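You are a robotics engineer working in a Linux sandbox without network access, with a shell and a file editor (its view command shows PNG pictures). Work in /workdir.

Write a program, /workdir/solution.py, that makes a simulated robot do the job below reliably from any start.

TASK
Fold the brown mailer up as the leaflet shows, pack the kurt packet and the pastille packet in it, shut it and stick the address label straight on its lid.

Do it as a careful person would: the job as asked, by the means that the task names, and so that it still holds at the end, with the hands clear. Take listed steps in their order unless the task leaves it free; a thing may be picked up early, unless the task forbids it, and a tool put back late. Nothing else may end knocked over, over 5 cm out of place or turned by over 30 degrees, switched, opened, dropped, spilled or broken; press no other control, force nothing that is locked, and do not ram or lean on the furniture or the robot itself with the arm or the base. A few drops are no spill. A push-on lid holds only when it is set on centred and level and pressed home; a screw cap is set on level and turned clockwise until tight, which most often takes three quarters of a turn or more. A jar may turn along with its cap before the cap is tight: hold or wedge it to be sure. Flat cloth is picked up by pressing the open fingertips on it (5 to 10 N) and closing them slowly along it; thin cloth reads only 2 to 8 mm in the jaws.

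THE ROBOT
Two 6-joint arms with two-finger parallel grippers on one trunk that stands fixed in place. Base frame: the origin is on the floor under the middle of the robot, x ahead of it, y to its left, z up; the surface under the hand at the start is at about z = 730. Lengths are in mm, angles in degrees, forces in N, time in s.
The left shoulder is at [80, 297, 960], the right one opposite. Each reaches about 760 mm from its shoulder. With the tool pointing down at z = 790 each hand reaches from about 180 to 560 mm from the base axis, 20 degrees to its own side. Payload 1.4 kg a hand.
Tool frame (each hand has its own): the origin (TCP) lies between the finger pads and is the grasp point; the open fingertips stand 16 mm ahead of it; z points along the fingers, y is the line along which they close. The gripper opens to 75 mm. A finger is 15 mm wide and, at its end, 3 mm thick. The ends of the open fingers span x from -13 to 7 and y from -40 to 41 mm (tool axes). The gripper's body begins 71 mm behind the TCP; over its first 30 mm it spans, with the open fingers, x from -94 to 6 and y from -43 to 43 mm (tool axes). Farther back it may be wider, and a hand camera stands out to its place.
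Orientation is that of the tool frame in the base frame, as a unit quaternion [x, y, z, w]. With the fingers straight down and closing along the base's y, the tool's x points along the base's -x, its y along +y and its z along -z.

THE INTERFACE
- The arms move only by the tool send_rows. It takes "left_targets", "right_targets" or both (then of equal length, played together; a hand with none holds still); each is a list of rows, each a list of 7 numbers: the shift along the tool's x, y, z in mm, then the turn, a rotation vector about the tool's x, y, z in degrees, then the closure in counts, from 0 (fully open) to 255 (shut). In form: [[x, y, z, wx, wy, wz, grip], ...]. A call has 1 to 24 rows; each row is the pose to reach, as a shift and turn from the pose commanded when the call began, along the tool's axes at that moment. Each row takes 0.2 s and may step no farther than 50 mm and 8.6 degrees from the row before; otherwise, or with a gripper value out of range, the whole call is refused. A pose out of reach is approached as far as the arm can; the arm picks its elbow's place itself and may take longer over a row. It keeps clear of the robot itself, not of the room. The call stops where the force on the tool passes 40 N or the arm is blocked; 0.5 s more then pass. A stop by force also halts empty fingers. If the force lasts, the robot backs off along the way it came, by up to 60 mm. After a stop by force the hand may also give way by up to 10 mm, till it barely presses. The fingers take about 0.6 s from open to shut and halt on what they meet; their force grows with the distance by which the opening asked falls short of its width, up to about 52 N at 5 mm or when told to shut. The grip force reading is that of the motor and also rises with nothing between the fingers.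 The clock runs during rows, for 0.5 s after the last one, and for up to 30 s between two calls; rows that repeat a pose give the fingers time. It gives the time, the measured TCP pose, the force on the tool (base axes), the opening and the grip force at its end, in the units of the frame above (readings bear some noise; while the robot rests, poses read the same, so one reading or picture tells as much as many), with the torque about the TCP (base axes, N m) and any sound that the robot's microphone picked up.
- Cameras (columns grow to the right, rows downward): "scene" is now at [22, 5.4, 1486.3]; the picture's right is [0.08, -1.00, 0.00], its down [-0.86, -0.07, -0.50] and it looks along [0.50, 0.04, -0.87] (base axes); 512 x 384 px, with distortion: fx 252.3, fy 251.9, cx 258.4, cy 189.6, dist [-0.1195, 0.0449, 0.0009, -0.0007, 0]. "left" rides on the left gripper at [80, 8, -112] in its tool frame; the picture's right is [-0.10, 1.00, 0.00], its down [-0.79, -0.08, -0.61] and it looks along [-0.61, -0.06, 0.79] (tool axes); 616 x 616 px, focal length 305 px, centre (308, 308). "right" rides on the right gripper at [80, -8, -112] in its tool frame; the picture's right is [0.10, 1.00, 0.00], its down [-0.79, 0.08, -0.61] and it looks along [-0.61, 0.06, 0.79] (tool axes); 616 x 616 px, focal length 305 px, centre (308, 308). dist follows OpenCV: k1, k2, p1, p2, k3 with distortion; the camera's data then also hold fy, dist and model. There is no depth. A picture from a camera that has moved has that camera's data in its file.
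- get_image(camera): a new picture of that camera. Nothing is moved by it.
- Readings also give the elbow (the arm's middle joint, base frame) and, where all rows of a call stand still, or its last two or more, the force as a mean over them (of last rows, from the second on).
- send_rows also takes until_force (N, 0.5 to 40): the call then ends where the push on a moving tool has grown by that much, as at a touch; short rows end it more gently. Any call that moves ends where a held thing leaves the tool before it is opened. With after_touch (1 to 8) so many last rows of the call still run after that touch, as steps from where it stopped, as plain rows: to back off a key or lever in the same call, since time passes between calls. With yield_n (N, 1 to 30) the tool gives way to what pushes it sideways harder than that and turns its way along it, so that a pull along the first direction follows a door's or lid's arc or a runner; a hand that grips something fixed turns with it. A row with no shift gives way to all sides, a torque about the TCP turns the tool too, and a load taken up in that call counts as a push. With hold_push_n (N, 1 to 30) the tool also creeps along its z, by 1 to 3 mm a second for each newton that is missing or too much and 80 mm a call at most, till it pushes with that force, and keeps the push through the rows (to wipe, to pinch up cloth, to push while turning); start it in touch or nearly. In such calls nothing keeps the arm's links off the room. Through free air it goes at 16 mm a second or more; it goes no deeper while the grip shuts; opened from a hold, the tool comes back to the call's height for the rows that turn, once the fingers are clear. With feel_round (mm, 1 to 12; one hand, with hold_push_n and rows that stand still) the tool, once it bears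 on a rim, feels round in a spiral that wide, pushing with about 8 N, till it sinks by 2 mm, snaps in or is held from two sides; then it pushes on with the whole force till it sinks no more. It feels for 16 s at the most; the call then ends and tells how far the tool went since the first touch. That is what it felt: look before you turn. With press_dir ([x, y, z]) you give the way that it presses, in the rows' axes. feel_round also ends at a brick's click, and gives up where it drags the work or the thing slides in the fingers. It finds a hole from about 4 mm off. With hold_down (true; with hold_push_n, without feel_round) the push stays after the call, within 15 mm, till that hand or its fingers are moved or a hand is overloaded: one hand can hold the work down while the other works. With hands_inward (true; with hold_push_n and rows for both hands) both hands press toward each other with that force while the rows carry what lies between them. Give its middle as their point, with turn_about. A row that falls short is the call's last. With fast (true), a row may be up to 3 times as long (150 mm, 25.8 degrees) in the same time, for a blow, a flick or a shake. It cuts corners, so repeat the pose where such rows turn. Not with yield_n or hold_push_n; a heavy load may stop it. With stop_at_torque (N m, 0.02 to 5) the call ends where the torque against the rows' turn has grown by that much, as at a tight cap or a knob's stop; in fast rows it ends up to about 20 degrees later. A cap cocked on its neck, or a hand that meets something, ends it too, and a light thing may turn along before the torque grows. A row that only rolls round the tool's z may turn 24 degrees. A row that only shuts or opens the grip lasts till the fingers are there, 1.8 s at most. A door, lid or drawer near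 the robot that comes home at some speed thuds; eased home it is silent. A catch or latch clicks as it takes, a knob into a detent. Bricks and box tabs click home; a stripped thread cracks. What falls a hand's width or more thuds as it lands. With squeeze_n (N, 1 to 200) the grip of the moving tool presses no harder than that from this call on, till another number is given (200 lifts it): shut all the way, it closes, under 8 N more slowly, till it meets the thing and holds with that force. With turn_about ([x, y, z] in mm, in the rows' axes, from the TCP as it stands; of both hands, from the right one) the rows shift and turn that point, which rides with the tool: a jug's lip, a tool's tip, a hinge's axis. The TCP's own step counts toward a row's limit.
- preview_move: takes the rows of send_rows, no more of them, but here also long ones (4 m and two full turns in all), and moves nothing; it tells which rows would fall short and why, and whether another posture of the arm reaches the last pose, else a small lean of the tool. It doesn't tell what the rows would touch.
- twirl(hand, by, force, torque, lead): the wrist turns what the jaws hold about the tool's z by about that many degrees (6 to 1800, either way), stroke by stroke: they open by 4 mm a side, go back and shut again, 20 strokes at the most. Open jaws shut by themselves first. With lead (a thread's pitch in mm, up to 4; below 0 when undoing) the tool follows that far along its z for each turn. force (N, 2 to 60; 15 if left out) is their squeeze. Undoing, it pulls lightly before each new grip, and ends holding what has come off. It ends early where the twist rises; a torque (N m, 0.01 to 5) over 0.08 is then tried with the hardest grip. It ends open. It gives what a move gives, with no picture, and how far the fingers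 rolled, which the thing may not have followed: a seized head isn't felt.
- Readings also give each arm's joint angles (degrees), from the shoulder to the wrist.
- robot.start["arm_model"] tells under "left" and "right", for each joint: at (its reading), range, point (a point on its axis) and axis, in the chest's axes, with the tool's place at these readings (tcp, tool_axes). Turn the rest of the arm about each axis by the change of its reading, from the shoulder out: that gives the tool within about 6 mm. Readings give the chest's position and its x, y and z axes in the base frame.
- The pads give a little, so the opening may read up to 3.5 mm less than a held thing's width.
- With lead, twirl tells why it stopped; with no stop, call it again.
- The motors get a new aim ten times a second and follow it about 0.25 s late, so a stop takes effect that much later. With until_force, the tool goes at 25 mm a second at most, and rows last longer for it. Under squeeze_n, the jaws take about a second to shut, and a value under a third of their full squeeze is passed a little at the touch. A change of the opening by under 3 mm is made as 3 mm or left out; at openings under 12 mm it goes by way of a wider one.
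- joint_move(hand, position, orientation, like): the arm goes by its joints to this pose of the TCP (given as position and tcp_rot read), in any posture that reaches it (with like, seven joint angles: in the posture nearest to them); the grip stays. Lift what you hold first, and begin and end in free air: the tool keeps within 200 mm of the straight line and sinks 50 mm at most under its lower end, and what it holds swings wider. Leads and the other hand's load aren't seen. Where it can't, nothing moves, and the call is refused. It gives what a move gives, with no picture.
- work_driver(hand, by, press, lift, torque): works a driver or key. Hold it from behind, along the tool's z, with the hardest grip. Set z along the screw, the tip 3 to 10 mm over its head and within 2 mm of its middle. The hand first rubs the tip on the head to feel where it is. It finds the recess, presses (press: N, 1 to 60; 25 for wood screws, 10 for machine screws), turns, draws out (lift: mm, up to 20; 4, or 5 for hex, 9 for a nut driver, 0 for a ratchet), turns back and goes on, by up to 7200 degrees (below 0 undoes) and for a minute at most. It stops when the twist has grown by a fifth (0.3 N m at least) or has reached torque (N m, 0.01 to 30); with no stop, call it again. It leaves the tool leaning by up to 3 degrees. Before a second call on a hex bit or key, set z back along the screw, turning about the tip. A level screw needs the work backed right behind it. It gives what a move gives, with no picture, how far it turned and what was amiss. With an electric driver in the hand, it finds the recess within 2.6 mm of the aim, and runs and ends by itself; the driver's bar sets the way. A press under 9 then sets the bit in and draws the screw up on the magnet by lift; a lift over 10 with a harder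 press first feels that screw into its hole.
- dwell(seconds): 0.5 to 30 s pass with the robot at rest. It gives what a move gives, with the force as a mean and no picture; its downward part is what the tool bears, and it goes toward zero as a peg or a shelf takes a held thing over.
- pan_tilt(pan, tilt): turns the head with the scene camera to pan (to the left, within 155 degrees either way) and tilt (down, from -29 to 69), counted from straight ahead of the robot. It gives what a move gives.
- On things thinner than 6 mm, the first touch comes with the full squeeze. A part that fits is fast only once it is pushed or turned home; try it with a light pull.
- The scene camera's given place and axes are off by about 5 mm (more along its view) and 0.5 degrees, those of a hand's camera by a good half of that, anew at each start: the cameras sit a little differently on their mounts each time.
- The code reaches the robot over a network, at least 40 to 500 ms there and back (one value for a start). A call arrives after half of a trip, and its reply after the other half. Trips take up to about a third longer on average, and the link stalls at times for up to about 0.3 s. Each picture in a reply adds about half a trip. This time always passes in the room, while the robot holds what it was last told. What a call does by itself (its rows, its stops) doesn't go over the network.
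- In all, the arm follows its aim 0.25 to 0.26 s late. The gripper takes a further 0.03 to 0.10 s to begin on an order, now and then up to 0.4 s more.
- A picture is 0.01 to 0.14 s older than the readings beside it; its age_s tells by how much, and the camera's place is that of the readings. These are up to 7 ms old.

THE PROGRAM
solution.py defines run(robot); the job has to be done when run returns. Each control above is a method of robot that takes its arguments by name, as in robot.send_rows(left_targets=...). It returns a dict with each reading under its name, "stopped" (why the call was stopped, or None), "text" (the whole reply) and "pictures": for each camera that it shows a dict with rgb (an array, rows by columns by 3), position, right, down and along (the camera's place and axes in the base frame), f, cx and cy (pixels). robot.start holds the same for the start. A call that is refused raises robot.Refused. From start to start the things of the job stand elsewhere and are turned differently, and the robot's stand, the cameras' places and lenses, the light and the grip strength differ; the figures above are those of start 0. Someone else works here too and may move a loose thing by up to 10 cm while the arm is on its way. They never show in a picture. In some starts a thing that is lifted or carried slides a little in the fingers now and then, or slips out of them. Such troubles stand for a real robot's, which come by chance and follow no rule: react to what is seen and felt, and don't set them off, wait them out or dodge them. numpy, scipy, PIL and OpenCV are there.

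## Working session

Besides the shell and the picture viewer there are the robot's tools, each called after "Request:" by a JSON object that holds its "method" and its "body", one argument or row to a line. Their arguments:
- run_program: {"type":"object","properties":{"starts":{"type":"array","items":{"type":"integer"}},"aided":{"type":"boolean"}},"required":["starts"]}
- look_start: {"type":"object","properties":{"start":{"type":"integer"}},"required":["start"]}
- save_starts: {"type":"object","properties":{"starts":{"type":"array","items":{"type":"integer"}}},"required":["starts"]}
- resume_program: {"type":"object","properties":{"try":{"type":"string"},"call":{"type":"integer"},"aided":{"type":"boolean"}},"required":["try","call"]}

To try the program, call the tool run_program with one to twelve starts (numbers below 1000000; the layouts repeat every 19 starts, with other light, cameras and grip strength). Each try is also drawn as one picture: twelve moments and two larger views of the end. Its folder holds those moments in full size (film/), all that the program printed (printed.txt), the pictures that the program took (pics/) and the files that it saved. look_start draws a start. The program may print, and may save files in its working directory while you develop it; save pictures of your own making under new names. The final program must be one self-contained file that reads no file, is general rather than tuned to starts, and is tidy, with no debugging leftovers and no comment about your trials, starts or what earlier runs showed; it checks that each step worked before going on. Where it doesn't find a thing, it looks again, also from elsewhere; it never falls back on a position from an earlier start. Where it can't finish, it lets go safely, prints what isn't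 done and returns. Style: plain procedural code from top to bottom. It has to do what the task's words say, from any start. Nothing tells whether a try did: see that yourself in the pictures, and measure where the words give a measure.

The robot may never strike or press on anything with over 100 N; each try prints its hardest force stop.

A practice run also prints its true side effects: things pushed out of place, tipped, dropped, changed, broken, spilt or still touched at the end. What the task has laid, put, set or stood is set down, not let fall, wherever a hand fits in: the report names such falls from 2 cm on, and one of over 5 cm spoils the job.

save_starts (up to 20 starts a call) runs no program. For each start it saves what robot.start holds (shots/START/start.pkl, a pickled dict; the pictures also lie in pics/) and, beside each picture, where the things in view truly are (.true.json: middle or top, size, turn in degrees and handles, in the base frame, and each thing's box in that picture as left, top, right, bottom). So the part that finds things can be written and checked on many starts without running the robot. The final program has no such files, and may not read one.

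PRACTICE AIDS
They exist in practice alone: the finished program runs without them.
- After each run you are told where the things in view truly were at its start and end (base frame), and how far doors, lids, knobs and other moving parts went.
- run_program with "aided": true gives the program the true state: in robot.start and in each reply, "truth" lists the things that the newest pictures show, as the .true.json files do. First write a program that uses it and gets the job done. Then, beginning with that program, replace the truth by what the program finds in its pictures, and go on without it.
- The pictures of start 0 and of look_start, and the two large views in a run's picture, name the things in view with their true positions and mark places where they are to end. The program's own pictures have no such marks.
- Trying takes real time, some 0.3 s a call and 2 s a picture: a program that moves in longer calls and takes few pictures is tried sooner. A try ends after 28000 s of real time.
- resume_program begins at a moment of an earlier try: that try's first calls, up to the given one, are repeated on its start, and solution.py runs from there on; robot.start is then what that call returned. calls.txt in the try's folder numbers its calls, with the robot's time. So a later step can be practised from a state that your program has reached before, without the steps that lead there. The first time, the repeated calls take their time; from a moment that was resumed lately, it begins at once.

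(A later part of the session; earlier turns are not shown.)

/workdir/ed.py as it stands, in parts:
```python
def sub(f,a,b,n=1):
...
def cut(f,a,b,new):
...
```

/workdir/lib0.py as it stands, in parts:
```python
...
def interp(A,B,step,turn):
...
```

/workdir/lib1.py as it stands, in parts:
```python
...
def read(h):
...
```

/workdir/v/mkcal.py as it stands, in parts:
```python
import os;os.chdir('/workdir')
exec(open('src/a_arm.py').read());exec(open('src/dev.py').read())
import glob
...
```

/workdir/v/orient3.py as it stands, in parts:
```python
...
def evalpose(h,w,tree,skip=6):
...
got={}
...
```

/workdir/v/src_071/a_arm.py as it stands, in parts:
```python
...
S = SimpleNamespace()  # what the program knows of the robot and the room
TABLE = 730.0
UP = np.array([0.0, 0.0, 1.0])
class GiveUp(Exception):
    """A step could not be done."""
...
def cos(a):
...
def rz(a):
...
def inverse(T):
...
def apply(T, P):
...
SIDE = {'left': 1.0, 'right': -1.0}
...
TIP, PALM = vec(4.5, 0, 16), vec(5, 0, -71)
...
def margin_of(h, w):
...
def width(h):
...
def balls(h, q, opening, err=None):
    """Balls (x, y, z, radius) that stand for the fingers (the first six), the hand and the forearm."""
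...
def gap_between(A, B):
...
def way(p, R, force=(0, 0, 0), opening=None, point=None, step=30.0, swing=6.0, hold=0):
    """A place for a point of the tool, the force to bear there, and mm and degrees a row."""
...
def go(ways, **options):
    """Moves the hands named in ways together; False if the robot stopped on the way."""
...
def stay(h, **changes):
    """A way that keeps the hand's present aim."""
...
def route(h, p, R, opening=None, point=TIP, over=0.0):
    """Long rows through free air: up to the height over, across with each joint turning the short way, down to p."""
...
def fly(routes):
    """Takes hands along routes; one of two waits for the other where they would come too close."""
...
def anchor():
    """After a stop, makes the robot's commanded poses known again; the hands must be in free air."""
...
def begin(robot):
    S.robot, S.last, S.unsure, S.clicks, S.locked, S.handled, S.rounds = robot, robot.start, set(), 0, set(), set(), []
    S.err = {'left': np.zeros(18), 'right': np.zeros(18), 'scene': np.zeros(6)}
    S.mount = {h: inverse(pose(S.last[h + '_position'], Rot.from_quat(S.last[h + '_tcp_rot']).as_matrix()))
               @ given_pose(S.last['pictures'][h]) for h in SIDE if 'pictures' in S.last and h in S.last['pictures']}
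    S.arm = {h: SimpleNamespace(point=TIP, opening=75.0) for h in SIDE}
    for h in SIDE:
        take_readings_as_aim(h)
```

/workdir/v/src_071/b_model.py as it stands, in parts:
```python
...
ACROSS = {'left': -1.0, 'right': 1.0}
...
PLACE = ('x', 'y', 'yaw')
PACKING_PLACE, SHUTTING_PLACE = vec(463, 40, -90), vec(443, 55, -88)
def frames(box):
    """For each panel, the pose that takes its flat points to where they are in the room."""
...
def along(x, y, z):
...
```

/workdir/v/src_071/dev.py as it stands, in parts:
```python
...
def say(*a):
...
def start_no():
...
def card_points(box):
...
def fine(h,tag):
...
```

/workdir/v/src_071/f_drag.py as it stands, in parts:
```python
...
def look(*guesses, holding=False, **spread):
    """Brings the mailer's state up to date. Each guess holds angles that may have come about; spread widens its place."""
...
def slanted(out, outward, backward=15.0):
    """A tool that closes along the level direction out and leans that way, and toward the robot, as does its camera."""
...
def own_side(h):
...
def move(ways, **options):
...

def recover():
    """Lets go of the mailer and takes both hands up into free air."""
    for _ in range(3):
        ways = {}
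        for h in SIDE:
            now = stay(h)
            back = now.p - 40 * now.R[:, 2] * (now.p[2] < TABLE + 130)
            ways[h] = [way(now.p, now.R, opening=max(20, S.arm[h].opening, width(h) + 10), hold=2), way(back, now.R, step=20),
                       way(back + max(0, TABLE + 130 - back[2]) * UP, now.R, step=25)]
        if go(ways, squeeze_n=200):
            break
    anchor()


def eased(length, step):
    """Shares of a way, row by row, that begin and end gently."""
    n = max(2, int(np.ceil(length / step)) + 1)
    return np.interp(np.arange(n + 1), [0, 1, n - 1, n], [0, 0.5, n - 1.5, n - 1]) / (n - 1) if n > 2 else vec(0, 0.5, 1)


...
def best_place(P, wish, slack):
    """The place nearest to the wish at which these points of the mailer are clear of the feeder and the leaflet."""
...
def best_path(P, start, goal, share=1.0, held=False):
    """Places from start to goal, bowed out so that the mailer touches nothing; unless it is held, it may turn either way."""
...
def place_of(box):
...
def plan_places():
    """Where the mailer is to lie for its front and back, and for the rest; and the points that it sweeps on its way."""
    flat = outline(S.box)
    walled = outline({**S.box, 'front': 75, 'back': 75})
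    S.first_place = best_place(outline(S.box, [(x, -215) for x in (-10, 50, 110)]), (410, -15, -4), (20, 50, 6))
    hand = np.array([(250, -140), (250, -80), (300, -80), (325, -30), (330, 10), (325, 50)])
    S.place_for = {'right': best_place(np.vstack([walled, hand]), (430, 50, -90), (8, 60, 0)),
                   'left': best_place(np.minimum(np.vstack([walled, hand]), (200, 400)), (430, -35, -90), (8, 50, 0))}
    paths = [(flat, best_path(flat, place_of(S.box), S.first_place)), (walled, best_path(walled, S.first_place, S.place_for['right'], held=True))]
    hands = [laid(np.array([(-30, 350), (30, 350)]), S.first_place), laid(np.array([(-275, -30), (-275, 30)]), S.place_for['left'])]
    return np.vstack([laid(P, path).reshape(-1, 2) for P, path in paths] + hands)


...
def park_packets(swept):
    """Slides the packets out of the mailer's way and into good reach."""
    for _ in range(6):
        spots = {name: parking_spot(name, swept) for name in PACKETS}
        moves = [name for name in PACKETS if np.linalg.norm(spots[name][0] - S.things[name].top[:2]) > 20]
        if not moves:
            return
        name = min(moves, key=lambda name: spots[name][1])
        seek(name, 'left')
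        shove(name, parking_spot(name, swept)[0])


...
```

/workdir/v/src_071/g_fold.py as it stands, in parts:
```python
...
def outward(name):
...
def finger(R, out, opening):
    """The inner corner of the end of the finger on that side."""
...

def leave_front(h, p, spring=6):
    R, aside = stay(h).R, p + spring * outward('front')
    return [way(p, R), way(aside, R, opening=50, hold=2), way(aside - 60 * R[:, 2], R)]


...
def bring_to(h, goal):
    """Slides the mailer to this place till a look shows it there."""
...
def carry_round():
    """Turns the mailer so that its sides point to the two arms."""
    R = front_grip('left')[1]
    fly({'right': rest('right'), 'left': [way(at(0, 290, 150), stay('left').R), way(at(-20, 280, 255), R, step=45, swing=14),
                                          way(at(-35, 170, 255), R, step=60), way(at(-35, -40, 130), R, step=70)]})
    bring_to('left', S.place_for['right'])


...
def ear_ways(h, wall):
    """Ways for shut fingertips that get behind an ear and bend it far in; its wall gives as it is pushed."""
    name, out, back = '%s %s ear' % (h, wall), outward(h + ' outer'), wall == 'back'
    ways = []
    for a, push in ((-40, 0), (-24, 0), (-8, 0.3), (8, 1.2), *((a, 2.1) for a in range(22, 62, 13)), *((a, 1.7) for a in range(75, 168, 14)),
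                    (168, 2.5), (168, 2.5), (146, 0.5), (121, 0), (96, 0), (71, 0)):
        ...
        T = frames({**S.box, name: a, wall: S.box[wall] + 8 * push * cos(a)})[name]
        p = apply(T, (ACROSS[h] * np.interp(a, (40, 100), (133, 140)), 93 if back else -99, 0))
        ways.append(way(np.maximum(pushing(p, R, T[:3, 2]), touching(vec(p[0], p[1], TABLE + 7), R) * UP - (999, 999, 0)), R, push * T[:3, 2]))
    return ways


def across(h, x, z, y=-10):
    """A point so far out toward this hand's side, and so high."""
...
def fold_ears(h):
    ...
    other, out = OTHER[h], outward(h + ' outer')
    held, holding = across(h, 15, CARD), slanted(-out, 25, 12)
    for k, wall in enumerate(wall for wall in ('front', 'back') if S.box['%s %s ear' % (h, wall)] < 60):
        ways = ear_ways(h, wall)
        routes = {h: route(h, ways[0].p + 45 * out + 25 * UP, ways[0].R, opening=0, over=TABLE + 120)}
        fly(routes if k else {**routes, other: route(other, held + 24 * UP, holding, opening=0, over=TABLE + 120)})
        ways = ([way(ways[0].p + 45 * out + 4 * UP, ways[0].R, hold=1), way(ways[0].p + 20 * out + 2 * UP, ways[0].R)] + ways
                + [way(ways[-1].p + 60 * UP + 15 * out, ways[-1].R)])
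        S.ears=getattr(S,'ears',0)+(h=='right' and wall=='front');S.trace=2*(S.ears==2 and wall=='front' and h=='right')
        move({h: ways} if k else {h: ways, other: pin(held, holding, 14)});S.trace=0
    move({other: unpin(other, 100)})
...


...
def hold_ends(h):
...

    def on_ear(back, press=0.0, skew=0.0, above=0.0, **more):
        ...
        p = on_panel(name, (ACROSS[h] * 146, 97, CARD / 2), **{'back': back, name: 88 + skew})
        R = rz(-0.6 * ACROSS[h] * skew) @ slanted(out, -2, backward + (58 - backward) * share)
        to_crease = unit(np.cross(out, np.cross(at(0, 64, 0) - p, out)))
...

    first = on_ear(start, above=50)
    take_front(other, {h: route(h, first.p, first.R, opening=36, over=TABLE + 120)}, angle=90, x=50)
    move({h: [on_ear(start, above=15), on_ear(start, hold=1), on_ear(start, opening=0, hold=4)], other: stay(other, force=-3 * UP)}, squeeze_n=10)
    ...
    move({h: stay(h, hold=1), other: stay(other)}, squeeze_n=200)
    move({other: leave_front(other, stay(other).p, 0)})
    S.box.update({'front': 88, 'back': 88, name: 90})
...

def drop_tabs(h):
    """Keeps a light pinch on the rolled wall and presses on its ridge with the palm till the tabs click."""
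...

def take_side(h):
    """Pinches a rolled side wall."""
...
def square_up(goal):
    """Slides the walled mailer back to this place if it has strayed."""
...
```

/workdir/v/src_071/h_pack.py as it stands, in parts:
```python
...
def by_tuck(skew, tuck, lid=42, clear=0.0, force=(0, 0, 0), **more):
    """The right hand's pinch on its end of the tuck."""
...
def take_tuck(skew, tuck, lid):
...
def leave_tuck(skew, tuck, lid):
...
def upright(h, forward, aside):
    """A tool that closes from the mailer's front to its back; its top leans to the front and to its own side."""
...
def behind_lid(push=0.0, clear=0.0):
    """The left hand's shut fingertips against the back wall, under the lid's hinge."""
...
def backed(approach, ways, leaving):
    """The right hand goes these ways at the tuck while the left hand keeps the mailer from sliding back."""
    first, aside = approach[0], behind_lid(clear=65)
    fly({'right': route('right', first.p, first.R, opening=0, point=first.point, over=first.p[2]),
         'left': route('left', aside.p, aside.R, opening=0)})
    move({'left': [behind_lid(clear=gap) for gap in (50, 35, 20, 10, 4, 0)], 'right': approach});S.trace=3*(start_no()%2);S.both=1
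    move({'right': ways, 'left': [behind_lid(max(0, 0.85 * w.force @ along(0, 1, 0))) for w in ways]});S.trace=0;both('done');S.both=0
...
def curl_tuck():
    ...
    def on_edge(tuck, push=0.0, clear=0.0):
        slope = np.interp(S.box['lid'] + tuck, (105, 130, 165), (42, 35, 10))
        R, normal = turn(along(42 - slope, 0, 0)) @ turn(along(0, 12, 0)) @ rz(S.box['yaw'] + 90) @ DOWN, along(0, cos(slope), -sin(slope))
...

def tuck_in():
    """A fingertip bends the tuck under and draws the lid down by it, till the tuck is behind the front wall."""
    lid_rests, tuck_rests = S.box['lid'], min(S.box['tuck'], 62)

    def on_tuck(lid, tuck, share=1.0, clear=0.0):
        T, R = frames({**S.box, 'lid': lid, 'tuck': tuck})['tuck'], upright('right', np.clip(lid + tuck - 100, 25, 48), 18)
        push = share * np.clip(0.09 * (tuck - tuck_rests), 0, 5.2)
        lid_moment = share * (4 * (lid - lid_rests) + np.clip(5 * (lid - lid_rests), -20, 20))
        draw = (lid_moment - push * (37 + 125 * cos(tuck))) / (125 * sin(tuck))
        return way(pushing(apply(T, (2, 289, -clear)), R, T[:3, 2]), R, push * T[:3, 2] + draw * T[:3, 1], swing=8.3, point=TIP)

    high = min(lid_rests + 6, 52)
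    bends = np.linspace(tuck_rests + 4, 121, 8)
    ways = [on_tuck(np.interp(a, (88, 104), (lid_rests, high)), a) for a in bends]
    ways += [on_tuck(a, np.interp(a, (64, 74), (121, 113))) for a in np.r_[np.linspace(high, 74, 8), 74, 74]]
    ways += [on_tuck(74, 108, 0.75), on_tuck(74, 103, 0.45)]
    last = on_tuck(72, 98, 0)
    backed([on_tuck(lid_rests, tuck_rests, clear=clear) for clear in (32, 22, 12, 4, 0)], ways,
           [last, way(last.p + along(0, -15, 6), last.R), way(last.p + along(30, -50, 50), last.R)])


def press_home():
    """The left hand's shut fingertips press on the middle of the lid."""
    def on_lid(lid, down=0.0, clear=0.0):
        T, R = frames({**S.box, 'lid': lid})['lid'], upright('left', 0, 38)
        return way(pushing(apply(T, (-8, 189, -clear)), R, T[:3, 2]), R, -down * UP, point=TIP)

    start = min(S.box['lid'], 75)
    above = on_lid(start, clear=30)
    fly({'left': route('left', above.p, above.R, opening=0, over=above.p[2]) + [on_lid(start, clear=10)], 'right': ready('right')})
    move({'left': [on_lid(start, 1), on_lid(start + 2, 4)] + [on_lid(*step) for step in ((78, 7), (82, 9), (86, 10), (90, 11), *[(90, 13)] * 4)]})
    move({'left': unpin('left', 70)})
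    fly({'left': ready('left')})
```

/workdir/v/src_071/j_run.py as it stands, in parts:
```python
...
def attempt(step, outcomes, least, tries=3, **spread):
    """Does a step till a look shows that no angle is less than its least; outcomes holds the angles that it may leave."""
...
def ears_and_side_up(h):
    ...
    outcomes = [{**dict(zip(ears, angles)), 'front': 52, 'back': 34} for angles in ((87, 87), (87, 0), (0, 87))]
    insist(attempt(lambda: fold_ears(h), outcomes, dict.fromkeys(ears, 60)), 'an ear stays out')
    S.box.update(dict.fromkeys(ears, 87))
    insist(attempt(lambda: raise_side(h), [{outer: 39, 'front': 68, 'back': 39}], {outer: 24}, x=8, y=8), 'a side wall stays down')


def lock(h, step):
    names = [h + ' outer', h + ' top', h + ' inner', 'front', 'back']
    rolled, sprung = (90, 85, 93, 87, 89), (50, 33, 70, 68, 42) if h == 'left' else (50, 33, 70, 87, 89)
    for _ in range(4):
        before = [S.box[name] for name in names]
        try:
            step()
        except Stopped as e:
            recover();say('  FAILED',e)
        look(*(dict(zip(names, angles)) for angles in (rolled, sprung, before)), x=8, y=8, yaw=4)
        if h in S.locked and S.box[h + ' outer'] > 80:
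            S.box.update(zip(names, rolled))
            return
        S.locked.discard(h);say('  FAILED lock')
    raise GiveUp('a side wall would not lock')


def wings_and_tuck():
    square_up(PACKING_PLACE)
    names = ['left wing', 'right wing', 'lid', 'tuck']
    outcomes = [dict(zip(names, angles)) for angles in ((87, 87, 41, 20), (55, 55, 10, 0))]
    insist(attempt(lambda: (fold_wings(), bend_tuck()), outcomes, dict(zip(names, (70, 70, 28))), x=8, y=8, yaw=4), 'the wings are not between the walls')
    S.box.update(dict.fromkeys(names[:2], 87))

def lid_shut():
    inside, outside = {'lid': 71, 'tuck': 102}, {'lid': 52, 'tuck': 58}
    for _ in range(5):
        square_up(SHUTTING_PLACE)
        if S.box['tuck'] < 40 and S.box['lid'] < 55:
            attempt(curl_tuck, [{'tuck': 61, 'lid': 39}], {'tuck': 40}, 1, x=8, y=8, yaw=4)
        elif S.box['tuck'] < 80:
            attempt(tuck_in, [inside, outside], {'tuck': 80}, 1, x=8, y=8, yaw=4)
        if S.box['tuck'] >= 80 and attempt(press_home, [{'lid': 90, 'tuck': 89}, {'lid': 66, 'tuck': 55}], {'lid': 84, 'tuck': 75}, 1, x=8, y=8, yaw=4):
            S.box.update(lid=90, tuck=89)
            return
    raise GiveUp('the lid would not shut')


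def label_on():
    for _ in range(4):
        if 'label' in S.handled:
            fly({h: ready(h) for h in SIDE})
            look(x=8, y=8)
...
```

```bash
cd /workdir; cat ed.py; cat > /tmp/e1.py <<'EOF'
from ed import *
H='src/h_pack.py';G='src/g_fold.py';F='src/f_drag.py';J='src/j_run.py';A='src/a_arm.py'
sub(H,"(42, 35, 10))","(42, 35, 20))")
cut(H,"def tuck_in():","def press_home():",'''def tuck_in():
    """One finger keeps the tuck bent under while the other lowers the lid, till the tuck is behind the front wall."""
    lid_rests, tuck_rests = S.box['lid'], min(S.box['tuck'], 62)

    def astride(lid, tuck, clear=0.0):
        T = frames({**S.box, 'lid': lid, 'tuck': tuck})
        front, back = apply(T['tuck'], (2, 293, -clear)), apply(T['lid'], (2, 214, 0))
        span = back - front
        R = upright('right', max(14, np.degrees(np.arctan2(span[2], span @ along(0, 1, 0)))), 15)
        closing = R[:, 1] * np.sign(R[:, 1] @ span)
        opening = min(72, span @ closing + np.interp(tuck, (70, 105), (10, 0)))
        push = np.clip(0.08 * (tuck - tuck_rests), 0, 4.8)
        press = max(0, 4 * (lid - lid_rests) + 20 - push * (42 + 125 * cos(tuck))) / 87 * (tuck > 95)
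        return way(front + closing * opening / 2, R, push * T['tuck'][:3, 2] + press * T['lid'][:3, 2], opening=opening, point=TIP, swing=8.3)

    def on_lid(lid, forward, opening, push, press, clear=0.0):
        T, R = frames({**S.box, 'lid': lid})['lid'], upright('right', forward, 15)
        return way(apply(T, (2, 214, -clear)), R, along(0, push, 0) + press * T[:3, 2], opening=opening, point=finger(R, along(0, 1, 0), opening), swing=8.3)

    high = np.clip(lid_rests + 12, 45, 52)
    ways = [astride(np.interp(a, (tuck_rests, 90), (lid_rests, high)), a) for a in np.linspace(tuck_rests + 4, 112, 7)]
    ways += [astride(*step) for step in ((high + 1, 118), (54, 122), (56, 123), (59, 123), (62, 123), (65, 122), (68, 120), (71, 118), (72, 117), (72, 117))]
    ways += [on_lid(*step) for step in ((73, 36, 42, 3.5, 3.3), (74, 28, 42, 2.5, 3.5), (75, 20, 44, 1, 4), (76, 14, 50, 0, 4.5),
                                        (77, 14, 62, 0, 5), (79, 14, 62, 0, 5.5), (80, 14, 62, 0, 6), (80, 14, 62, 0, 6))]
    first = astride(lid_rests, tuck_rests, 12)
    backed([way(first.p - gap * first.R[:, 2], first.R, opening=first.opening, point=TIP) for gap in (45, 30, 15, 5, 0)] + [astride(lid_rests, tuck_rests)],
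           ways, [on_lid(79, 14, 62, 0, 2)] + [on_lid(76, 14, 62, 0, 0, clear) for clear in (0, 15, 40, 65)])


def reopen():
    """Lifts a lid that has come down with its tuck outside half way again."""
    lid = S.box['lid']
    skew = max(range(56, 79, 2), key=lambda skew: margin_of('right', by_tuck(skew, 95 - lid, lid)))
    take_tuck(skew, 95 - lid, lid)
    move({'right': [by_tuck(skew, 45, 45)] + leave_tuck(skew, 50, 36)})


''')
sub(H,"first.R, opening=0, point=first.point, over=first.p[2]),","first.R, opening=first.opening or 0, point=first.point, over=first.p[2]),")
sub(H,"S.trace=3*(start_no()%2);S.both=1","S.trace=3*(start_no()%2)*(len(ways)>20);S.both=1")
cut(J,"def lid_shut():","def label_on():",'''def lid_shut():
    inside, outside, spread = {'lid': 76, 'tuck': 100}, {'lid': 62, 'tuck': 56}, {'x': 8, 'y': 8, 'yaw': 4}
    for _ in range(8):
        square_up(SHUTTING_PLACE)
        if S.box['tuck'] >= 80:
            if attempt(press_home, [{'lid': 90, 'tuck': 89}, outside], {'lid': 84, 'tuck': 75}, 1, **spread):
                S.box.update(lid=90, tuck=89)
                return
        elif S.box['lid'] > 54:
            attempt(reopen, [{'lid': 42, 'tuck': 48}], {}, 1, **spread)
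        elif S.box['tuck'] < 40:
            attempt(curl_tuck, [{'lid': 39, 'tuck': 61}], {'tuck': 40}, 1, **spread)
        else:
            attempt(tuck_in, [inside, outside], {'tuck': 80}, 1, **spread)
    raise GiveUp('the lid would not shut')


''')
# ends
sub(G,"def leave_front(h, p, spring=6):","def leave_front(h, p, spring=6, opening=50):")
sub(G,"way(aside, R, opening=50, hold=2), way(aside - 60 * R[:, 2], R)]","way(aside, R, opening=opening, hold=2), way(aside - 60 * R[:, 2] + 12 * own_side(h), R)]")
sub(G,"angle=90, x=50)","angle=90, x=63)")
sub(G,"rz(-0.6 * ACROSS[h] * skew)","rz(-0.4 * ACROSS[h] * skew)")
sub(G,"leave_front(other, stay(other).p, 0)","leave_front(other, stay(other).p, 0, 30)")
cut(F,"def recover():","def eased(",'''def recover():
    """Lets go of the mailer and takes both hands up into free air, one after the other if they hinder each other."""
    def away(h):
        now = stay(h)
        back = now.p - 45 * now.R[:, 2] * (now.p[2] < TABLE + 130)
        return [way(now.p, now.R, opening=max(20, S.arm[h].opening, width(h) + 8), hold=2), way(back, now.R, step=20),
                way(back + max(0, TABLE + 130 - back[2]) * UP + 25 * own_side(h), now.R, step=25)]

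    if not go({h: away(h) for h in SIDE}, squeeze_n=200):
        for h in ('left', 'right', 'left'):
            go({h: away(h)})
    anchor()


''')
sub(F,"- S.things[name].top[:2]) > 20]","- S.things[name].top[:2]) > 30]")
# ears
sub(G,"93 if back else -99, 0))","93 if back else -89, 0))")
sub(G,"R, push * T[:3, 2]))\n    return ways","R, push * T[:3, 2] * (1, 1, back)))\n    return ways")
sub(G,"""        routes = {h: route(h, ways[0].p + 45 * out + 25 * UP, ways[0].R, opening=0, over=TABLE + 120)}
""","""        first, R, aside = ways[0].p, ways[0].R, 45 * out + 12 * outward(wall)
        routes = {h: route(h, first + aside + 25 * UP, R, opening=0, over=TABLE + 120)}
""")
sub(G,"""        ways = ([way(ways[0].p + 45 * out + 4 * UP, ways[0].R, hold=1), way(ways[0].p + 20 * out + 2 * UP, ways[0].R)] + ways
                + [way(ways[-1].p + 60 * UP + 15 * out, ways[-1].R)])
""","""        ways = ([way(first + aside + 4 * UP, R, hold=1), way(first + aside - 25 * out + 2 * UP, R)] + ways
                + [way(ways[-1].p + 60 * UP + 15 * out, ways[-1].R)])
""")
sub(G,"% (h, wall)] < 60):","% (h, wall)] < 74):")
sub(J,"dict.fromkeys(ears, 60)), 'an ear stays out')\n    S.box.update(dict.fromkeys(ears, 87))\n","dict.fromkeys(ears, 74)) or min(S.box[ear] for ear in ears) > 60, 'an ear stays out')\n    S.box.update(dict.fromkeys(ears, 87))\n    if h == 'right' and abs(S.place_for['ears'][1] - S.place_for[h][1]) > 10:\n        bring_to('left', S.place_for[h])\n")
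sub(G,"bring_to('left', S.place_for['right'])","bring_to('left', S.place_for['ears'])")
sub(F,"""    paths = [(flat, best_path(flat, place_of(S.box), S.first_place)), (walled, best_path(walled, S.first_place, S.place_for['right'], held=True))]
""","""    S.place_for['ears'] = best_place(np.vstack([walled, np.minimum(hand, (262, 400)), (250, 110)]), np.minimum(S.place_for['right'], (460, 100, 0)), (8, 30, 0))
    paths = [(flat, best_path(flat, place_of(S.box), S.first_place)), (walled, [S.place_for['right']]),
             (walled, best_path(walled, S.first_place, S.place_for['ears'], held=True))]
""")
# tabs
cut(G,"def drop_tabs(h):","def take_side(",'''def drop_tabs(h, anew=False):
    """Keeps a light pinch on the rolled wall and presses on its ridge with the palm till the tabs click."""
    def pressing(press, backward=51, above=0.0, **more):
        return way(across(h, 95, 67 + above, -35), slanted(outward(h + ' outer'), -1, backward), -press * UP, point=PALM, **more)

    if anew:
        first = pressing(0, above=75)
        fly({h: route(h, first.p, first.R, opening=30, point=PALM)})
        move({h: [pressing(0, above=10), pressing(3, opening=0, hold=3)]})
    hardest = 19
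    for squeeze in (4, 7, 3, 5):
        move({h: stay(h, hold=1)}, squeeze_n=squeeze);fine(h,'eased')
        borne = go({h: [pressing(press) for press in (4, 9, 13, 16, hardest)] + [pressing(hardest, backward) for backward in (53, 55, 55)]}, snaps=2);fine(h,'pressed%d'%hardest);say(S.clicks,S.last[h+'_ft_force'])
        if S.clicks >= 2:
            go({h: [pressing(14, 55), pressing(hardest - 4, 55, opening=24, hold=2)]}, snaps=1);fine(h,'seated')
            break
        hardest += np.clip(33 - np.linalg.norm(S.last[h + '_ft_force']), 0, 4) if borne else -3
        move({h: [pressing(10, 55), pressing(3, 53), pressing(3)]}, snaps=1)
        move({h: pressing(3, hold=2)}, squeeze_n=200);fine(h,'again')
    move({h: [pressing(8, 55), pressing(3, 55, opening=24, hold=1), pressing(0, 55, 10), pressing(0, 55, 75)]}, snaps=1, squeeze_n=200);fine(h,'let go')


''')
cut(J,"def lock(h, step):","def wings_and_tuck():",'''def lock(h, step):
    """Rolls a side wall over till it stands by itself and both of its tabs have clicked."""
    names = [h + ' outer', h + ' top', h + ' inner', 'front', 'back']
    rolled, sprung = (90, 85, 93, 87, 89), (50, 33, 70, 68, 42) if h == 'left' else (50, 33, 70, 87, 89)
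    stands = False
    for _ in range(5):
        before, again = [S.box[name] for name in names], stands
        try:
            drop_tabs(h, anew=True) if again else step()
        except Stopped as e:
            recover();say('  FAILED',e)
        look(*(dict(zip(names, angles)) for angles in (rolled, sprung, before)), x=8, y=8, yaw=4)
        stands = S.clicks > 0 and S.box[h + ' outer'] > 80
        if stands and (S.clicks >= 2 or again):
            S.box.update(zip(names, rolled))
            S.clicks = 0
            return
        say('  FAILED lock')
    raise GiveUp('a side wall would not lock')


''')
sub(A,"S.clicks, S.locked, S.handled, S.rounds = robot, robot.start, set(), 0, set(), set(), []","S.clicks, S.handled, S.rounds = robot, robot.start, set(), 0, set(), []")
EOF
python3 /tmp/e1.py && sh mk.sh && sh mocks.sh 10 5 12 1 7 0; grep -a -h "GRAZE.*\(tuck_in\|backed\|hold_ends\|fold_ears\)" /tmp/mock_10.txt /tmp/mock_5.txt /tmp/mock_0.txt | head -30
```

```text
def sub(f,a,b,n=1):
    s=open(f).read();assert s.count(a)>=1,('missing',f,a[:60]);assert n!=1 or s.count(a)==1,('many',f,a[:60]);open(f,'w').write(s.replace(a,b))
def cut(f,a,b,new):
    s=open(f).read();i=s.index(a);j=s.index(b,i+1) if b else len(s);open(f,'w').write(s[:i]+new+s[j:])
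== 10 places [410.  85.  -4.] {'right': ([430., 185., -90.]), 'left': ([430. ,  52.5, -90. ]), 'ears': ([430., 115., -90.])}
  GRAZE feeder t67 cal gap 21 at [ 113. -224.   87.]
  GRAZE feeder t69 cal gap 18 at [ 104. -237.   91.]
  GRAZE feeder t71 cal gap 22 at [  92. -251.   97.]
  GRAZE fly t176 right fold_ears [430. 115. -90.] 5 row 5 stand
  GRAZE feeder t188 fold_ears gap 19 at [278. 100.  66.]
  GRAZE fly t247 left fold_ears [430.   52.5 -90. ] 5 row 4 stand
  GRAZE feeder t438 bend_tuck gap 21 at [204. -28.  79.]
  GRAZE feeder t446 slide_between gap 19 at [224. -64.  89.]
  GRAZE feeder t449 slide_between gap 20 at [233. -52.  87.]
  GRAZE feeder t499 slide_between gap 19 at [224. -64.  89.]
== 5 places [410.  35.  -4.] {'right': ([430., 140., -90.]), 'left': ([430. ,   2.5, -90. ]), 'ears': ([430., 100., -90.])}
  GRAZE fly t162 right fold_ears [430. 100. -90.] 5 row 5 stand
  GRAZE fly t233 left fold_ears [430.    2.5 -90. ] 5 row 4 stand
  GRAZE friction t391 move left 50 [-17.  64.  35.  67. 112.  59.] take_packet
== 12 places [410.  10.  -4.] {'right': ([430., 125., -90.]), 'left': ([430., -10., -90.]), 'ears': ([430., 100., -90.])}
  GRAZE feeder t65 cal gap 19 at [ 101. -242.   94.]
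  GRAZE feeder t115 raise_front gap 19 at [ 107. -221.   86.]
  GRAZE fly t171 right fold_ears [430. 100. -90.] 5 row 5 stand
  GRAZE fly t241 left fold_ears [430. -10. -90.] 5 row 4 stand
== 1 places [410.   -2.5  -4. ] {'right': ([430., 110., -90.]), 'left': ([430. , -22.5, -90. ]), 'ears': ([430., 100., -90.])}
  GRAZE feeder t75 cal gap 16 at [  49. -237.   89.]
  GRAZE feeder t78 cal gap 21 at [  41. -241.   96.]
  GRAZE fly t181 right fold_ears [430. 100. -90.] 5 row 5 stand
  GRAZE fly t238 left fold_ears [430.  -22.5 -90. ] 5 row 5 stand
== 7 places [410. -15.  -4.] {'right': ([430.,  80., -90.]), 'left': ([430. , -22.5, -90. ]), 'ears': ([430.,  80., -90.])}
  GRAZE feeder t66 cal gap 15 at [ -18. -256.   90.]
  GRAZE feeder t68 cal gap 19 at [ -17. -252.   93.]
  GRAZE fly t172 right fold_ears [430.  80. -90.] 5 row 5 stand
  GRAZE fly t229 left fold_ears [430.  -22.5 -90. ] 5 row 5 stand
== 0 places [410. -15.  -4.] {'right': ([430.,  65., -90.]), 'left': ([430., -35., -90.]), 'ears': ([430.,  65., -90.])}
  GRAZE feeder t53 cal gap 13 at [  88. -256.   85.]
  GRAZE feeder t56 cal gap 17 at [  89. -253.   87.]
  GRAZE fly t159 right fold_ears [430.  65. -90.] 5 row 5 stand
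  GRAZE fly t216 left fold_ears [430. -35. -90.] 5 row 5 stand
  GRAZE fly t176 right fold_ears [430. 115. -90.] 5 row 5 stand
  GRAZE friction t185 fly right 31 [13. 61. 49. 50. 48. 22.] fold_ears
  GRAZE feeder t188 fold_ears gap 19 at [278. 100.  66.]
  GRAZE friction t188 move right 29 [16. 72. 52. 33. 49. 26.] fold_ears
  GRAZE fly t247 left fold_ears [430.   52.5 -90. ] 5 row 4 stand
  GRAZE friction t256 fly left 42 [-6. 66. 40. 72. 45. -3.] fold_ears
  GRAZE friction t259 move left 33 [-6. 74. 47. 56. 45. -3.] fold_ears
  GRAZE friction t456 fly left 25 [ -0.  57.  58.  63.  42. -47.] backed
  GRAZE friction t459 move left 25 [  1.  57.  60.  59.  42. -45.] backed
  GRAZE friction t459 move right 24 [43. 43. 60. 68. 81. 42.] backed
  GRAZE move t461 right backed [443.  55. -88.] -9 row 14 ball 6 tuck
  GRAZE friction t466 move left 25 [ -0.  57.  58.  63.  42. -47.] backed
  GRAZE friction t469 fly right 30 [47. 41. 50. 74. 85. -0.] backed
  GRAZE friction t469 fly left 25 [ -0.  57.  58.  63.  42. -47.] backed
  GRAZE friction t473 move left 25 [  1.  57.  60.  59.  42. -45.] backed
  GRAZE friction t473 move right 24 [ 48.  37.  59.  63.  89. -46.] backed
  GRAZE move t475 right backed [443.  55. -88.] 0 row 24 ball 7 tuck
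  GRAZE move t482 right backed [443.  55. -88.] 1 row 0 ball 7 tuck
  GRAZE friction t482 move left 25 [ -0.  57.  58.  63.  42. -47.] backed
  GRAZE fly t162 right fold_ears [430. 100. -90.] 5 row 5 stand
  GRAZE friction t172 fly right 30 [11. 61. 50. 51. 47. 20.] fold_ears
  GRAZE friction t174 move right 28 [14. 72. 54. 34. 48. 24.] fold_ears
  GRAZE fly t233 left fold_ears [430.    2.5 -90. ] 5 row 4 stand
  GRAZE friction t242 fly left 32 [ 0. 61. 48. 63. 45.  5.] fold_ears
  GRAZE friction t245 move left 28 [ 0. 71. 54. 47. 45.  5.] fold_ears
  GRAZE friction t446 fly left 25 [ -0.  57.  58.  63.  42. -47.] backed
  GRAZE friction t448 move left 25 [  1.  57.  60.  59.  42. -45.] backed
  GRAZE friction t448 move right 24 [43. 43. 60. 68. 81. 42.] backed
  GRAZE move t451 right backed [443.  55. -88.] -9 row 14 ball 6 tuck
  GRAZE friction t456 move left 25 [ -0.  57.  58.  63.  42. -47.] backed
```

```bash
cd /workdir; python3 - <<'EOF'
from ed import *
J='src/j_run.py'
sub(J,"stands = S.clicks > 0 and S.box[h + ' outer'] > 80","stands = S.box[h + ' outer'] > 80")
sub(J,"            S.clicks = 0\n","")
EOF
sh mk.sh; ls ck | grep "^247_"; grep -n " 515\.\|514\.9\|515\.0" runs/071_start247/calls.txt; cat > /tmp/w.py <<'EOF'
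exec(open('/workdir/v/orient3.py').read().split("for place in")[0])
for place in((443,55,-88),(461,40,-84),(425,70,-92)):
  for st in(dict(lid=38,tuck=62),dict(lid=30,tuck=62),dict(lid=50,tuck=50)):
    S.box.update(zip(PLACE,place),**st);tree=cKDTree(card_points(S.box)[0]);tuck_in()
    op=75;Rr=[]
    for w in got['w']:
        r=evalpose('right',w,tree);r.B=balls('right',r.q,w.opening);Rr.append(r)
    L=[evalpose('left',behind_lid(max(0,.85*w.force@along(0,1,0))),tree) for w in got['w']]
    print(place,st,'R m%.0f fr%.0f stand%.0f'%(min(r.m for r in Rr),max(r.fr for r in Rr),min(r.stand for r in Rr)),'gap %.0f'%min(gap_between(a.B,b.B) for a,b in zip(L,Rr)))
S.box.update(zip(PLACE,(443,55,-90)),lid=38,tuck=62);tuck_in();B=inverse(frames(S.box)['base'])
for w in got['w']:
    o=w.p-w.R@np.array(w.point);f=[apply(B,o+w.R@finger(w.R,along(0,s,0),w.opening)).round() for s in(-1,1)]
    print(*f,round(w.opening),'lean',round(np.degrees(np.arctan2(w.R[0,2],-w.R[2,2]))),(rz(90)@w.force).round(1))
EOF
python3 /tmp/w.py
```

```text
247_138.3.pkl
247_194.0.pkl
247_224.5.pkl
247_243.2.pkl
247_288.5.pkl
247_303.1.pkl
247_348.3.pkl
247_392.5.pkl
247_431.0.pkl
247_482.5.pkl
247_515.0.pkl
287:287 515.0 s send_rows
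288:288 515.1 s get_image
289:289 515.3 s get_image
290:290 515.5 s get_image
(443, 55, -88) {'lid': 38, 'tuck': 62} R m28 fr22 stand84 gap 43
(443, 55, -88) {'lid': 30, 'tuck': 62} R m22 fr27 stand84 gap 38
(443, 55, -88) {'lid': 50, 'tuck': 50} R m34 fr19 stand84 gap 53
(461, 40, -84) {'lid': 38, 'tuck': 62} R m28 fr22 stand102 gap 49
(461, 40, -84) {'lid': 30, 'tuck': 62} R m22 fr27 stand102 gap 45
(461, 40, -84) {'lid': 50, 'tuck': 50} R m34 fr19 stand102 gap 56
(425, 70, -92) {'lid': 38, 'tuck': 62} R m27 fr23 stand68 gap 39
(425, 70, -92) {'lid': 30, 'tuck': 62} R m22 fr28 stand68 gap 33
(425, 70, -92) {'lid': 50, 'tuck': 50} R m33 fr20 stand68 gap 45
[ 14. -63. 213.] [ 14.   1. 229.] 66 lean 14 [0. 0. 0.]
[ 10. -60. 199.] [ 10.   4. 215.] 66 lean 14 [0. 0. 0.]
[  6. -56. 185.] [  6.   8. 201.] 66 lean 14 [0. 0. 0.]
[  3. -54. 176.] [  3.  10. 192.] 66 lean 14 [0. 0. 0.]
[  2. -53. 171.] [  2.  11. 187.] 66 lean 14 [0. 0. 0.]
[  2. -51. 159.] [  2.  14. 175.] 67 lean 14 [0. 0. 0.]
[  2. -53. 153.] [  2.  13. 169.] 68 lean 14 [-0.   0.1 -0.3]
[  2. -56. 141.] [  2.  10. 157.] 69 lean 14 [-0.   0.4 -0.8]
[  2. -58. 129.] [  2.   7. 145.] 66 lean 14 [ 0.   0.9 -1.2]
[  2. -57. 117.] [  2.   3. 133.] 62 lean 14 [-0.   1.6 -1.5]
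[  2. -54. 113.] [  2.   2. 127.] 57 lean 14 [-0.   2.3 -1.6]
[  2. -49. 110.] [  2.   1. 123.] 51 lean 15 [-0.   2.8 -1.8]
[  2. -44. 108.] [  2.   0. 123.] 47 lean 19 [ 0.   3.1 -2.1]
[  2. -40. 104.] [  2.  -1. 122.] 43 lean 23 [-0.   3.3 -2.2]
[  2. -40.  98.] [  2.  -3. 118.] 41 lean 29 [-0.   3.4 -2.3]
[  2. -40.  95.] [  2.  -5. 116.] 40 lean 31 [-0.   3.4 -2.2]
[  2. -41.  89.] [  2.  -8. 112.] 40 lean 34 [-0.   3.4 -2.2]
[  2. -42.  83.] [  2. -10. 108.] 40 lean 37 [-0.   3.4 -2.1]
[  2. -44.  78.] [  2. -12. 104.] 41 lean 40 [ 0.   3.5 -2. ]
[  2. -46.  72.] [  2. -14. 100.] 42 lean 41 [-0.   3.5 -1.9]
[  2. -48.  66.] [  2. -16.  96.] 43 lean 43 [ 0.   3.5 -1.8]
[  2. -48.  64.] [  2. -17.  94.] 44 lean 44 [-0.   3.5 -1.8]
[  2. -48.  64.] [  2. -17.  94.] 44 lean 44 [-0.   3.5 -1.8]
[  2. -51.  68.] [  2. -17.  93.] 42 lean 36 [-0.   2.5 -3.1]
[  2. -55.  72.] [  2. -18.  91.] 42 lean 28 [-0.   1.5 -3.3]
[  2. -59.  75.] [  2. -18.  90.] 44 lean 20 [-0.  -0.1 -3.8]
[  2. -67.  76.] [  2. -19.  88.] 50 lean 14 [ 0.  -1.2 -4.3]
[  2. -79.  72.] [  2. -19.  87.] 62 lean 14 [ 0.  -1.2 -4.9]
[  2. -80.  69.] [  2. -20.  84.] 62 lean 14 [ 0.  -1.1 -5.4]
[  2. -80.  68.] [  2. -20.  83.] 62 lean 14 [-0.  -1.1 -5.9]
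[  2. -80.  68.] [  2. -20.  83.] 62 lean 14 [-0.  -1.1 -5.9]
[  2. -80.  69.] [  2. -20.  84.] 62 lean 14 [ 0.  -0.4 -2. ]
[  2. -79.  73.] [  2. -19.  88.] 62 lean 14 [0. 0. 0.]
[  2. -75.  88.] [  2. -15. 103.] 62 lean 14 [0. 0. 0.]
[  2. -68. 112.] [  2.  -8. 127.] 62 lean 14 [0. 0. 0.]
[  2. -62. 136.] [  2.  -2. 151.] 62 lean 14 [0. 0. 0.]
```

```bash
cd /workdir; python3 - <<'EOF'
from ed import *
H='src/h_pack.py'
sub(H,"upright('right', max(14, np.degrees(np.arctan2(span[2], span @ along(0, 1, 0)))), 15)","upright('right', max(22, np.degrees(np.arctan2(span[2], span @ along(0, 1, 0)))), 18)")
sub(H,"upright('right', forward, 15)","upright('right', forward, 18)")
EOF
sh mk.sh; sed -i "s/'gap %.0f'%min(gap_between(a.B,b.B) for a,b in zip(L,Rr)))/'gap',[round(gap_between(a.B,b.B)) for a,b in zip(L,Rr)][::2])/" /tmp/w.py; python3 /tmp/w.py | head -22
```

```text
(443, 55, -88) {'lid': 38, 'tuck': 62} R m43 fr17 stand85 gap [74, 61, 57, 60, 65, 64, 61, 64, 70, 75, 81, 82, 77, 69, 69, 70, 69, 65]
(443, 55, -88) {'lid': 30, 'tuck': 62} R m40 fr18 stand85 gap [75, 59, 54, 55, 61, 63, 60, 64, 70, 75, 81, 82, 77, 69, 69, 70, 69, 65]
(443, 55, -88) {'lid': 50, 'tuck': 50} R m48 fr17 stand85 gap [77, 66, 63, 67, 66, 64, 61, 64, 70, 75, 81, 82, 77, 69, 69, 70, 69, 65]
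(461, 40, -84) {'lid': 38, 'tuck': 62} R m44 fr17 stand103 gap [87, 73, 67, 65, 65, 64, 61, 64, 70, 75, 81, 82, 77, 69, 69, 70, 69, 65]
(461, 40, -84) {'lid': 30, 'tuck': 62} R m40 fr18 stand103 gap [88, 72, 63, 60, 65, 63, 60, 64, 70, 75, 81, 82, 77, 69, 69, 70, 69, 65]
(461, 40, -84) {'lid': 50, 'tuck': 50} R m47 fr17 stand103 gap [89, 77, 74, 73, 66, 64, 61, 64, 70, 75, 81, 82, 77, 69, 69, 70, 69, 65]
(425, 70, -92) {'lid': 38, 'tuck': 62} R m42 fr18 stand68 gap [63, 50, 46, 51, 62, 64, 61, 64, 70, 75, 81, 82, 77, 69, 69, 70, 69, 65]
(425, 70, -92) {'lid': 30, 'tuck': 62} R m38 fr19 stand68 gap [63, 48, 42, 45, 55, 63, 60, 64, 70, 75, 81, 82, 77, 69, 69, 70, 69, 65]
(425, 70, -92) {'lid': 50, 'tuck': 50} R m46 fr18 stand68 gap [67, 57, 55, 59, 66, 64, 61, 64, 70, 75, 81, 82, 77, 69, 69, 70, 69, 65]
[ 16. -69. 211.] [ 16. -15. 232.] 58 lean 22 [0. 0. 0.]
[ 11. -64. 197.] [ 11.  -9. 219.] 58 lean 22 [0. 0. 0.]
[  7. -58. 184.] [  7.  -4. 206.] 58 lean 22 [0. 0. 0.]
[  4. -55. 175.] [  4.  -0. 197.] 58 lean 22 [0. 0. 0.]
[  2. -53. 171.] [  2.   1. 193.] 58 lean 22 [0. 0. 0.]
[  2. -51. 159.] [  2.   6. 182.] 61 lean 22 [0. 0. 0.]
[  2. -53. 153.] [  2.   5. 176.] 63 lean 22 [-0.   0.1 -0.3]
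[  2. -56. 141.] [  2.   4. 165.] 65 lean 22 [-0.   0.4 -0.8]
[  2. -58. 129.] [  2.   1. 152.] 63 lean 22 [ 0.   0.9 -1.2]
[  2. -57. 117.] [  2.  -1. 140.] 61 lean 22 [-0.   1.6 -1.5]
[  2. -54. 113.] [  2.  -2. 134.] 56 lean 22 [-0.   2.3 -1.6]
[  2. -49. 110.] [  2.  -2. 129.] 51 lean 22 [-0.   2.8 -1.8]
[  2. -44. 108.] [  2.  -1. 125.] 47 lean 22 [ 0.   3.1 -2.1]
```

Request:
{"method": "resume_program", "body": {
  "try": "071_start247",
  "call": 287,
  "aided": true
}}

```text
start 247: the program ran to its end; ended at 682 s after 108 calls; force stops 1, the hardest at 47 N; side effects: none; picture: runs/072_start247/film.png
truly, at the start (base frame, mm): brown mailer middle [418.0, 52.0, 731.0], turned -132.0 degrees; kurt packet middle [549.0, 519.0, 740.0], turned 119.0 degrees; brown mailer inside top [421.0, 49.0, 733.0], turned -132.0 degrees; pastille packet middle [305.0, 373.0, 739.0], turned 162.0 degrees; address label middle [431.0, -371.0, 805.0], turned -67.0 degrees; brown mailer right wall top middle [309.0, -71.0, 731.0], turned to 0.0 degrees (shut 90.0, open 0.0); brown mailer right inner wall middle [286.0, -97.0, 731.0], turned to 0.0 degrees (shut 90.0, open 0.0); brown mailer right outer wall middle [332.0, -45.0, 731.0], turned to 0.0 degrees (shut 90.0, open 0.0); brown mailer right front ear middle [265.0, 22.0, 731.0], turned to -0.0 degrees (shut 90.0, open 0.0); brown mailer right back ear middle [406.0, -103.0, 731.0], turned to 0.0 degrees (shut 90.0, open 0.0); brown mailer front wall middle [347.0, 115.0, 731.0], turned to 0.0 degrees (shut 90.0, open 0.0); brown mailer left front ear middle [429.0, 207.0, 731.0], turned to -0.0 degrees (shut 90.0, open 0.0); brown mailer back wall middle [490.0, -11.0, 731.0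], turned to -0.0 degrees (shut 90.0, open 0.0); brown mailer right lid wing middle [487.0, -157.0, 731.0], turned to 0.0 degrees (shut 90.0, open 0.0); brown mailer left outer wall middle [504.0, 149.0, 731.0], turned to 0.0 degrees (shut 90.0, open 0.0); brown mailer left wall top middle [527.0, 175.0, 731.0], turned to 0.0 degrees (shut 90.0, open 0.0)
truly, at the end (base frame, mm): address label middle [474.0, 37.0, 795.0], turned -90.0 degrees; label feeder middle [468.0, -360.0, 767.0], turned -68.0 degrees
truly, parts that move: brown mailer right wall top turns from 90 (shut) to 0 (open) degrees: 0 at the start, 0 to 99.4 on the way, 90.7 at the end; brown mailer right inner wall turns from 90 (shut) to 0 (open) degrees: 0 at the start, 0 to 109.8 on the way, 88.8 at the end; brown mailer right outer wall turns from 90 (shut) to 0 (open) degrees: 0 at the start, -0.5 to 90.4 on the way, 89.6 at the end; brown mailer right front ear turns from 90 (shut) to 0 (open) degrees: -0 at the start, -1.1 to 90 on the way, 89.6 at the end; brown mailer right back ear turns from 90 (shut) to 0 (open) degrees: 0 at the start, 0 to 93 on the way, 89.6 at the end; brown mailer front wall turns from 90 (shut) to 0 (open) degrees: 0 at the start, 0 to 94.2 on the way, 89.2 at the end; brown mailer left front ear turns from 90 (shut) to 0 (open) degrees: -0 at the start, -1.1 to 90 on the way, 89.6 at the end; brown mailer back wall turns from 90 (shut) to 0 (open) degrees: -0 at the start, -0 to 91.2 on the way, 91.1 at the end
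```

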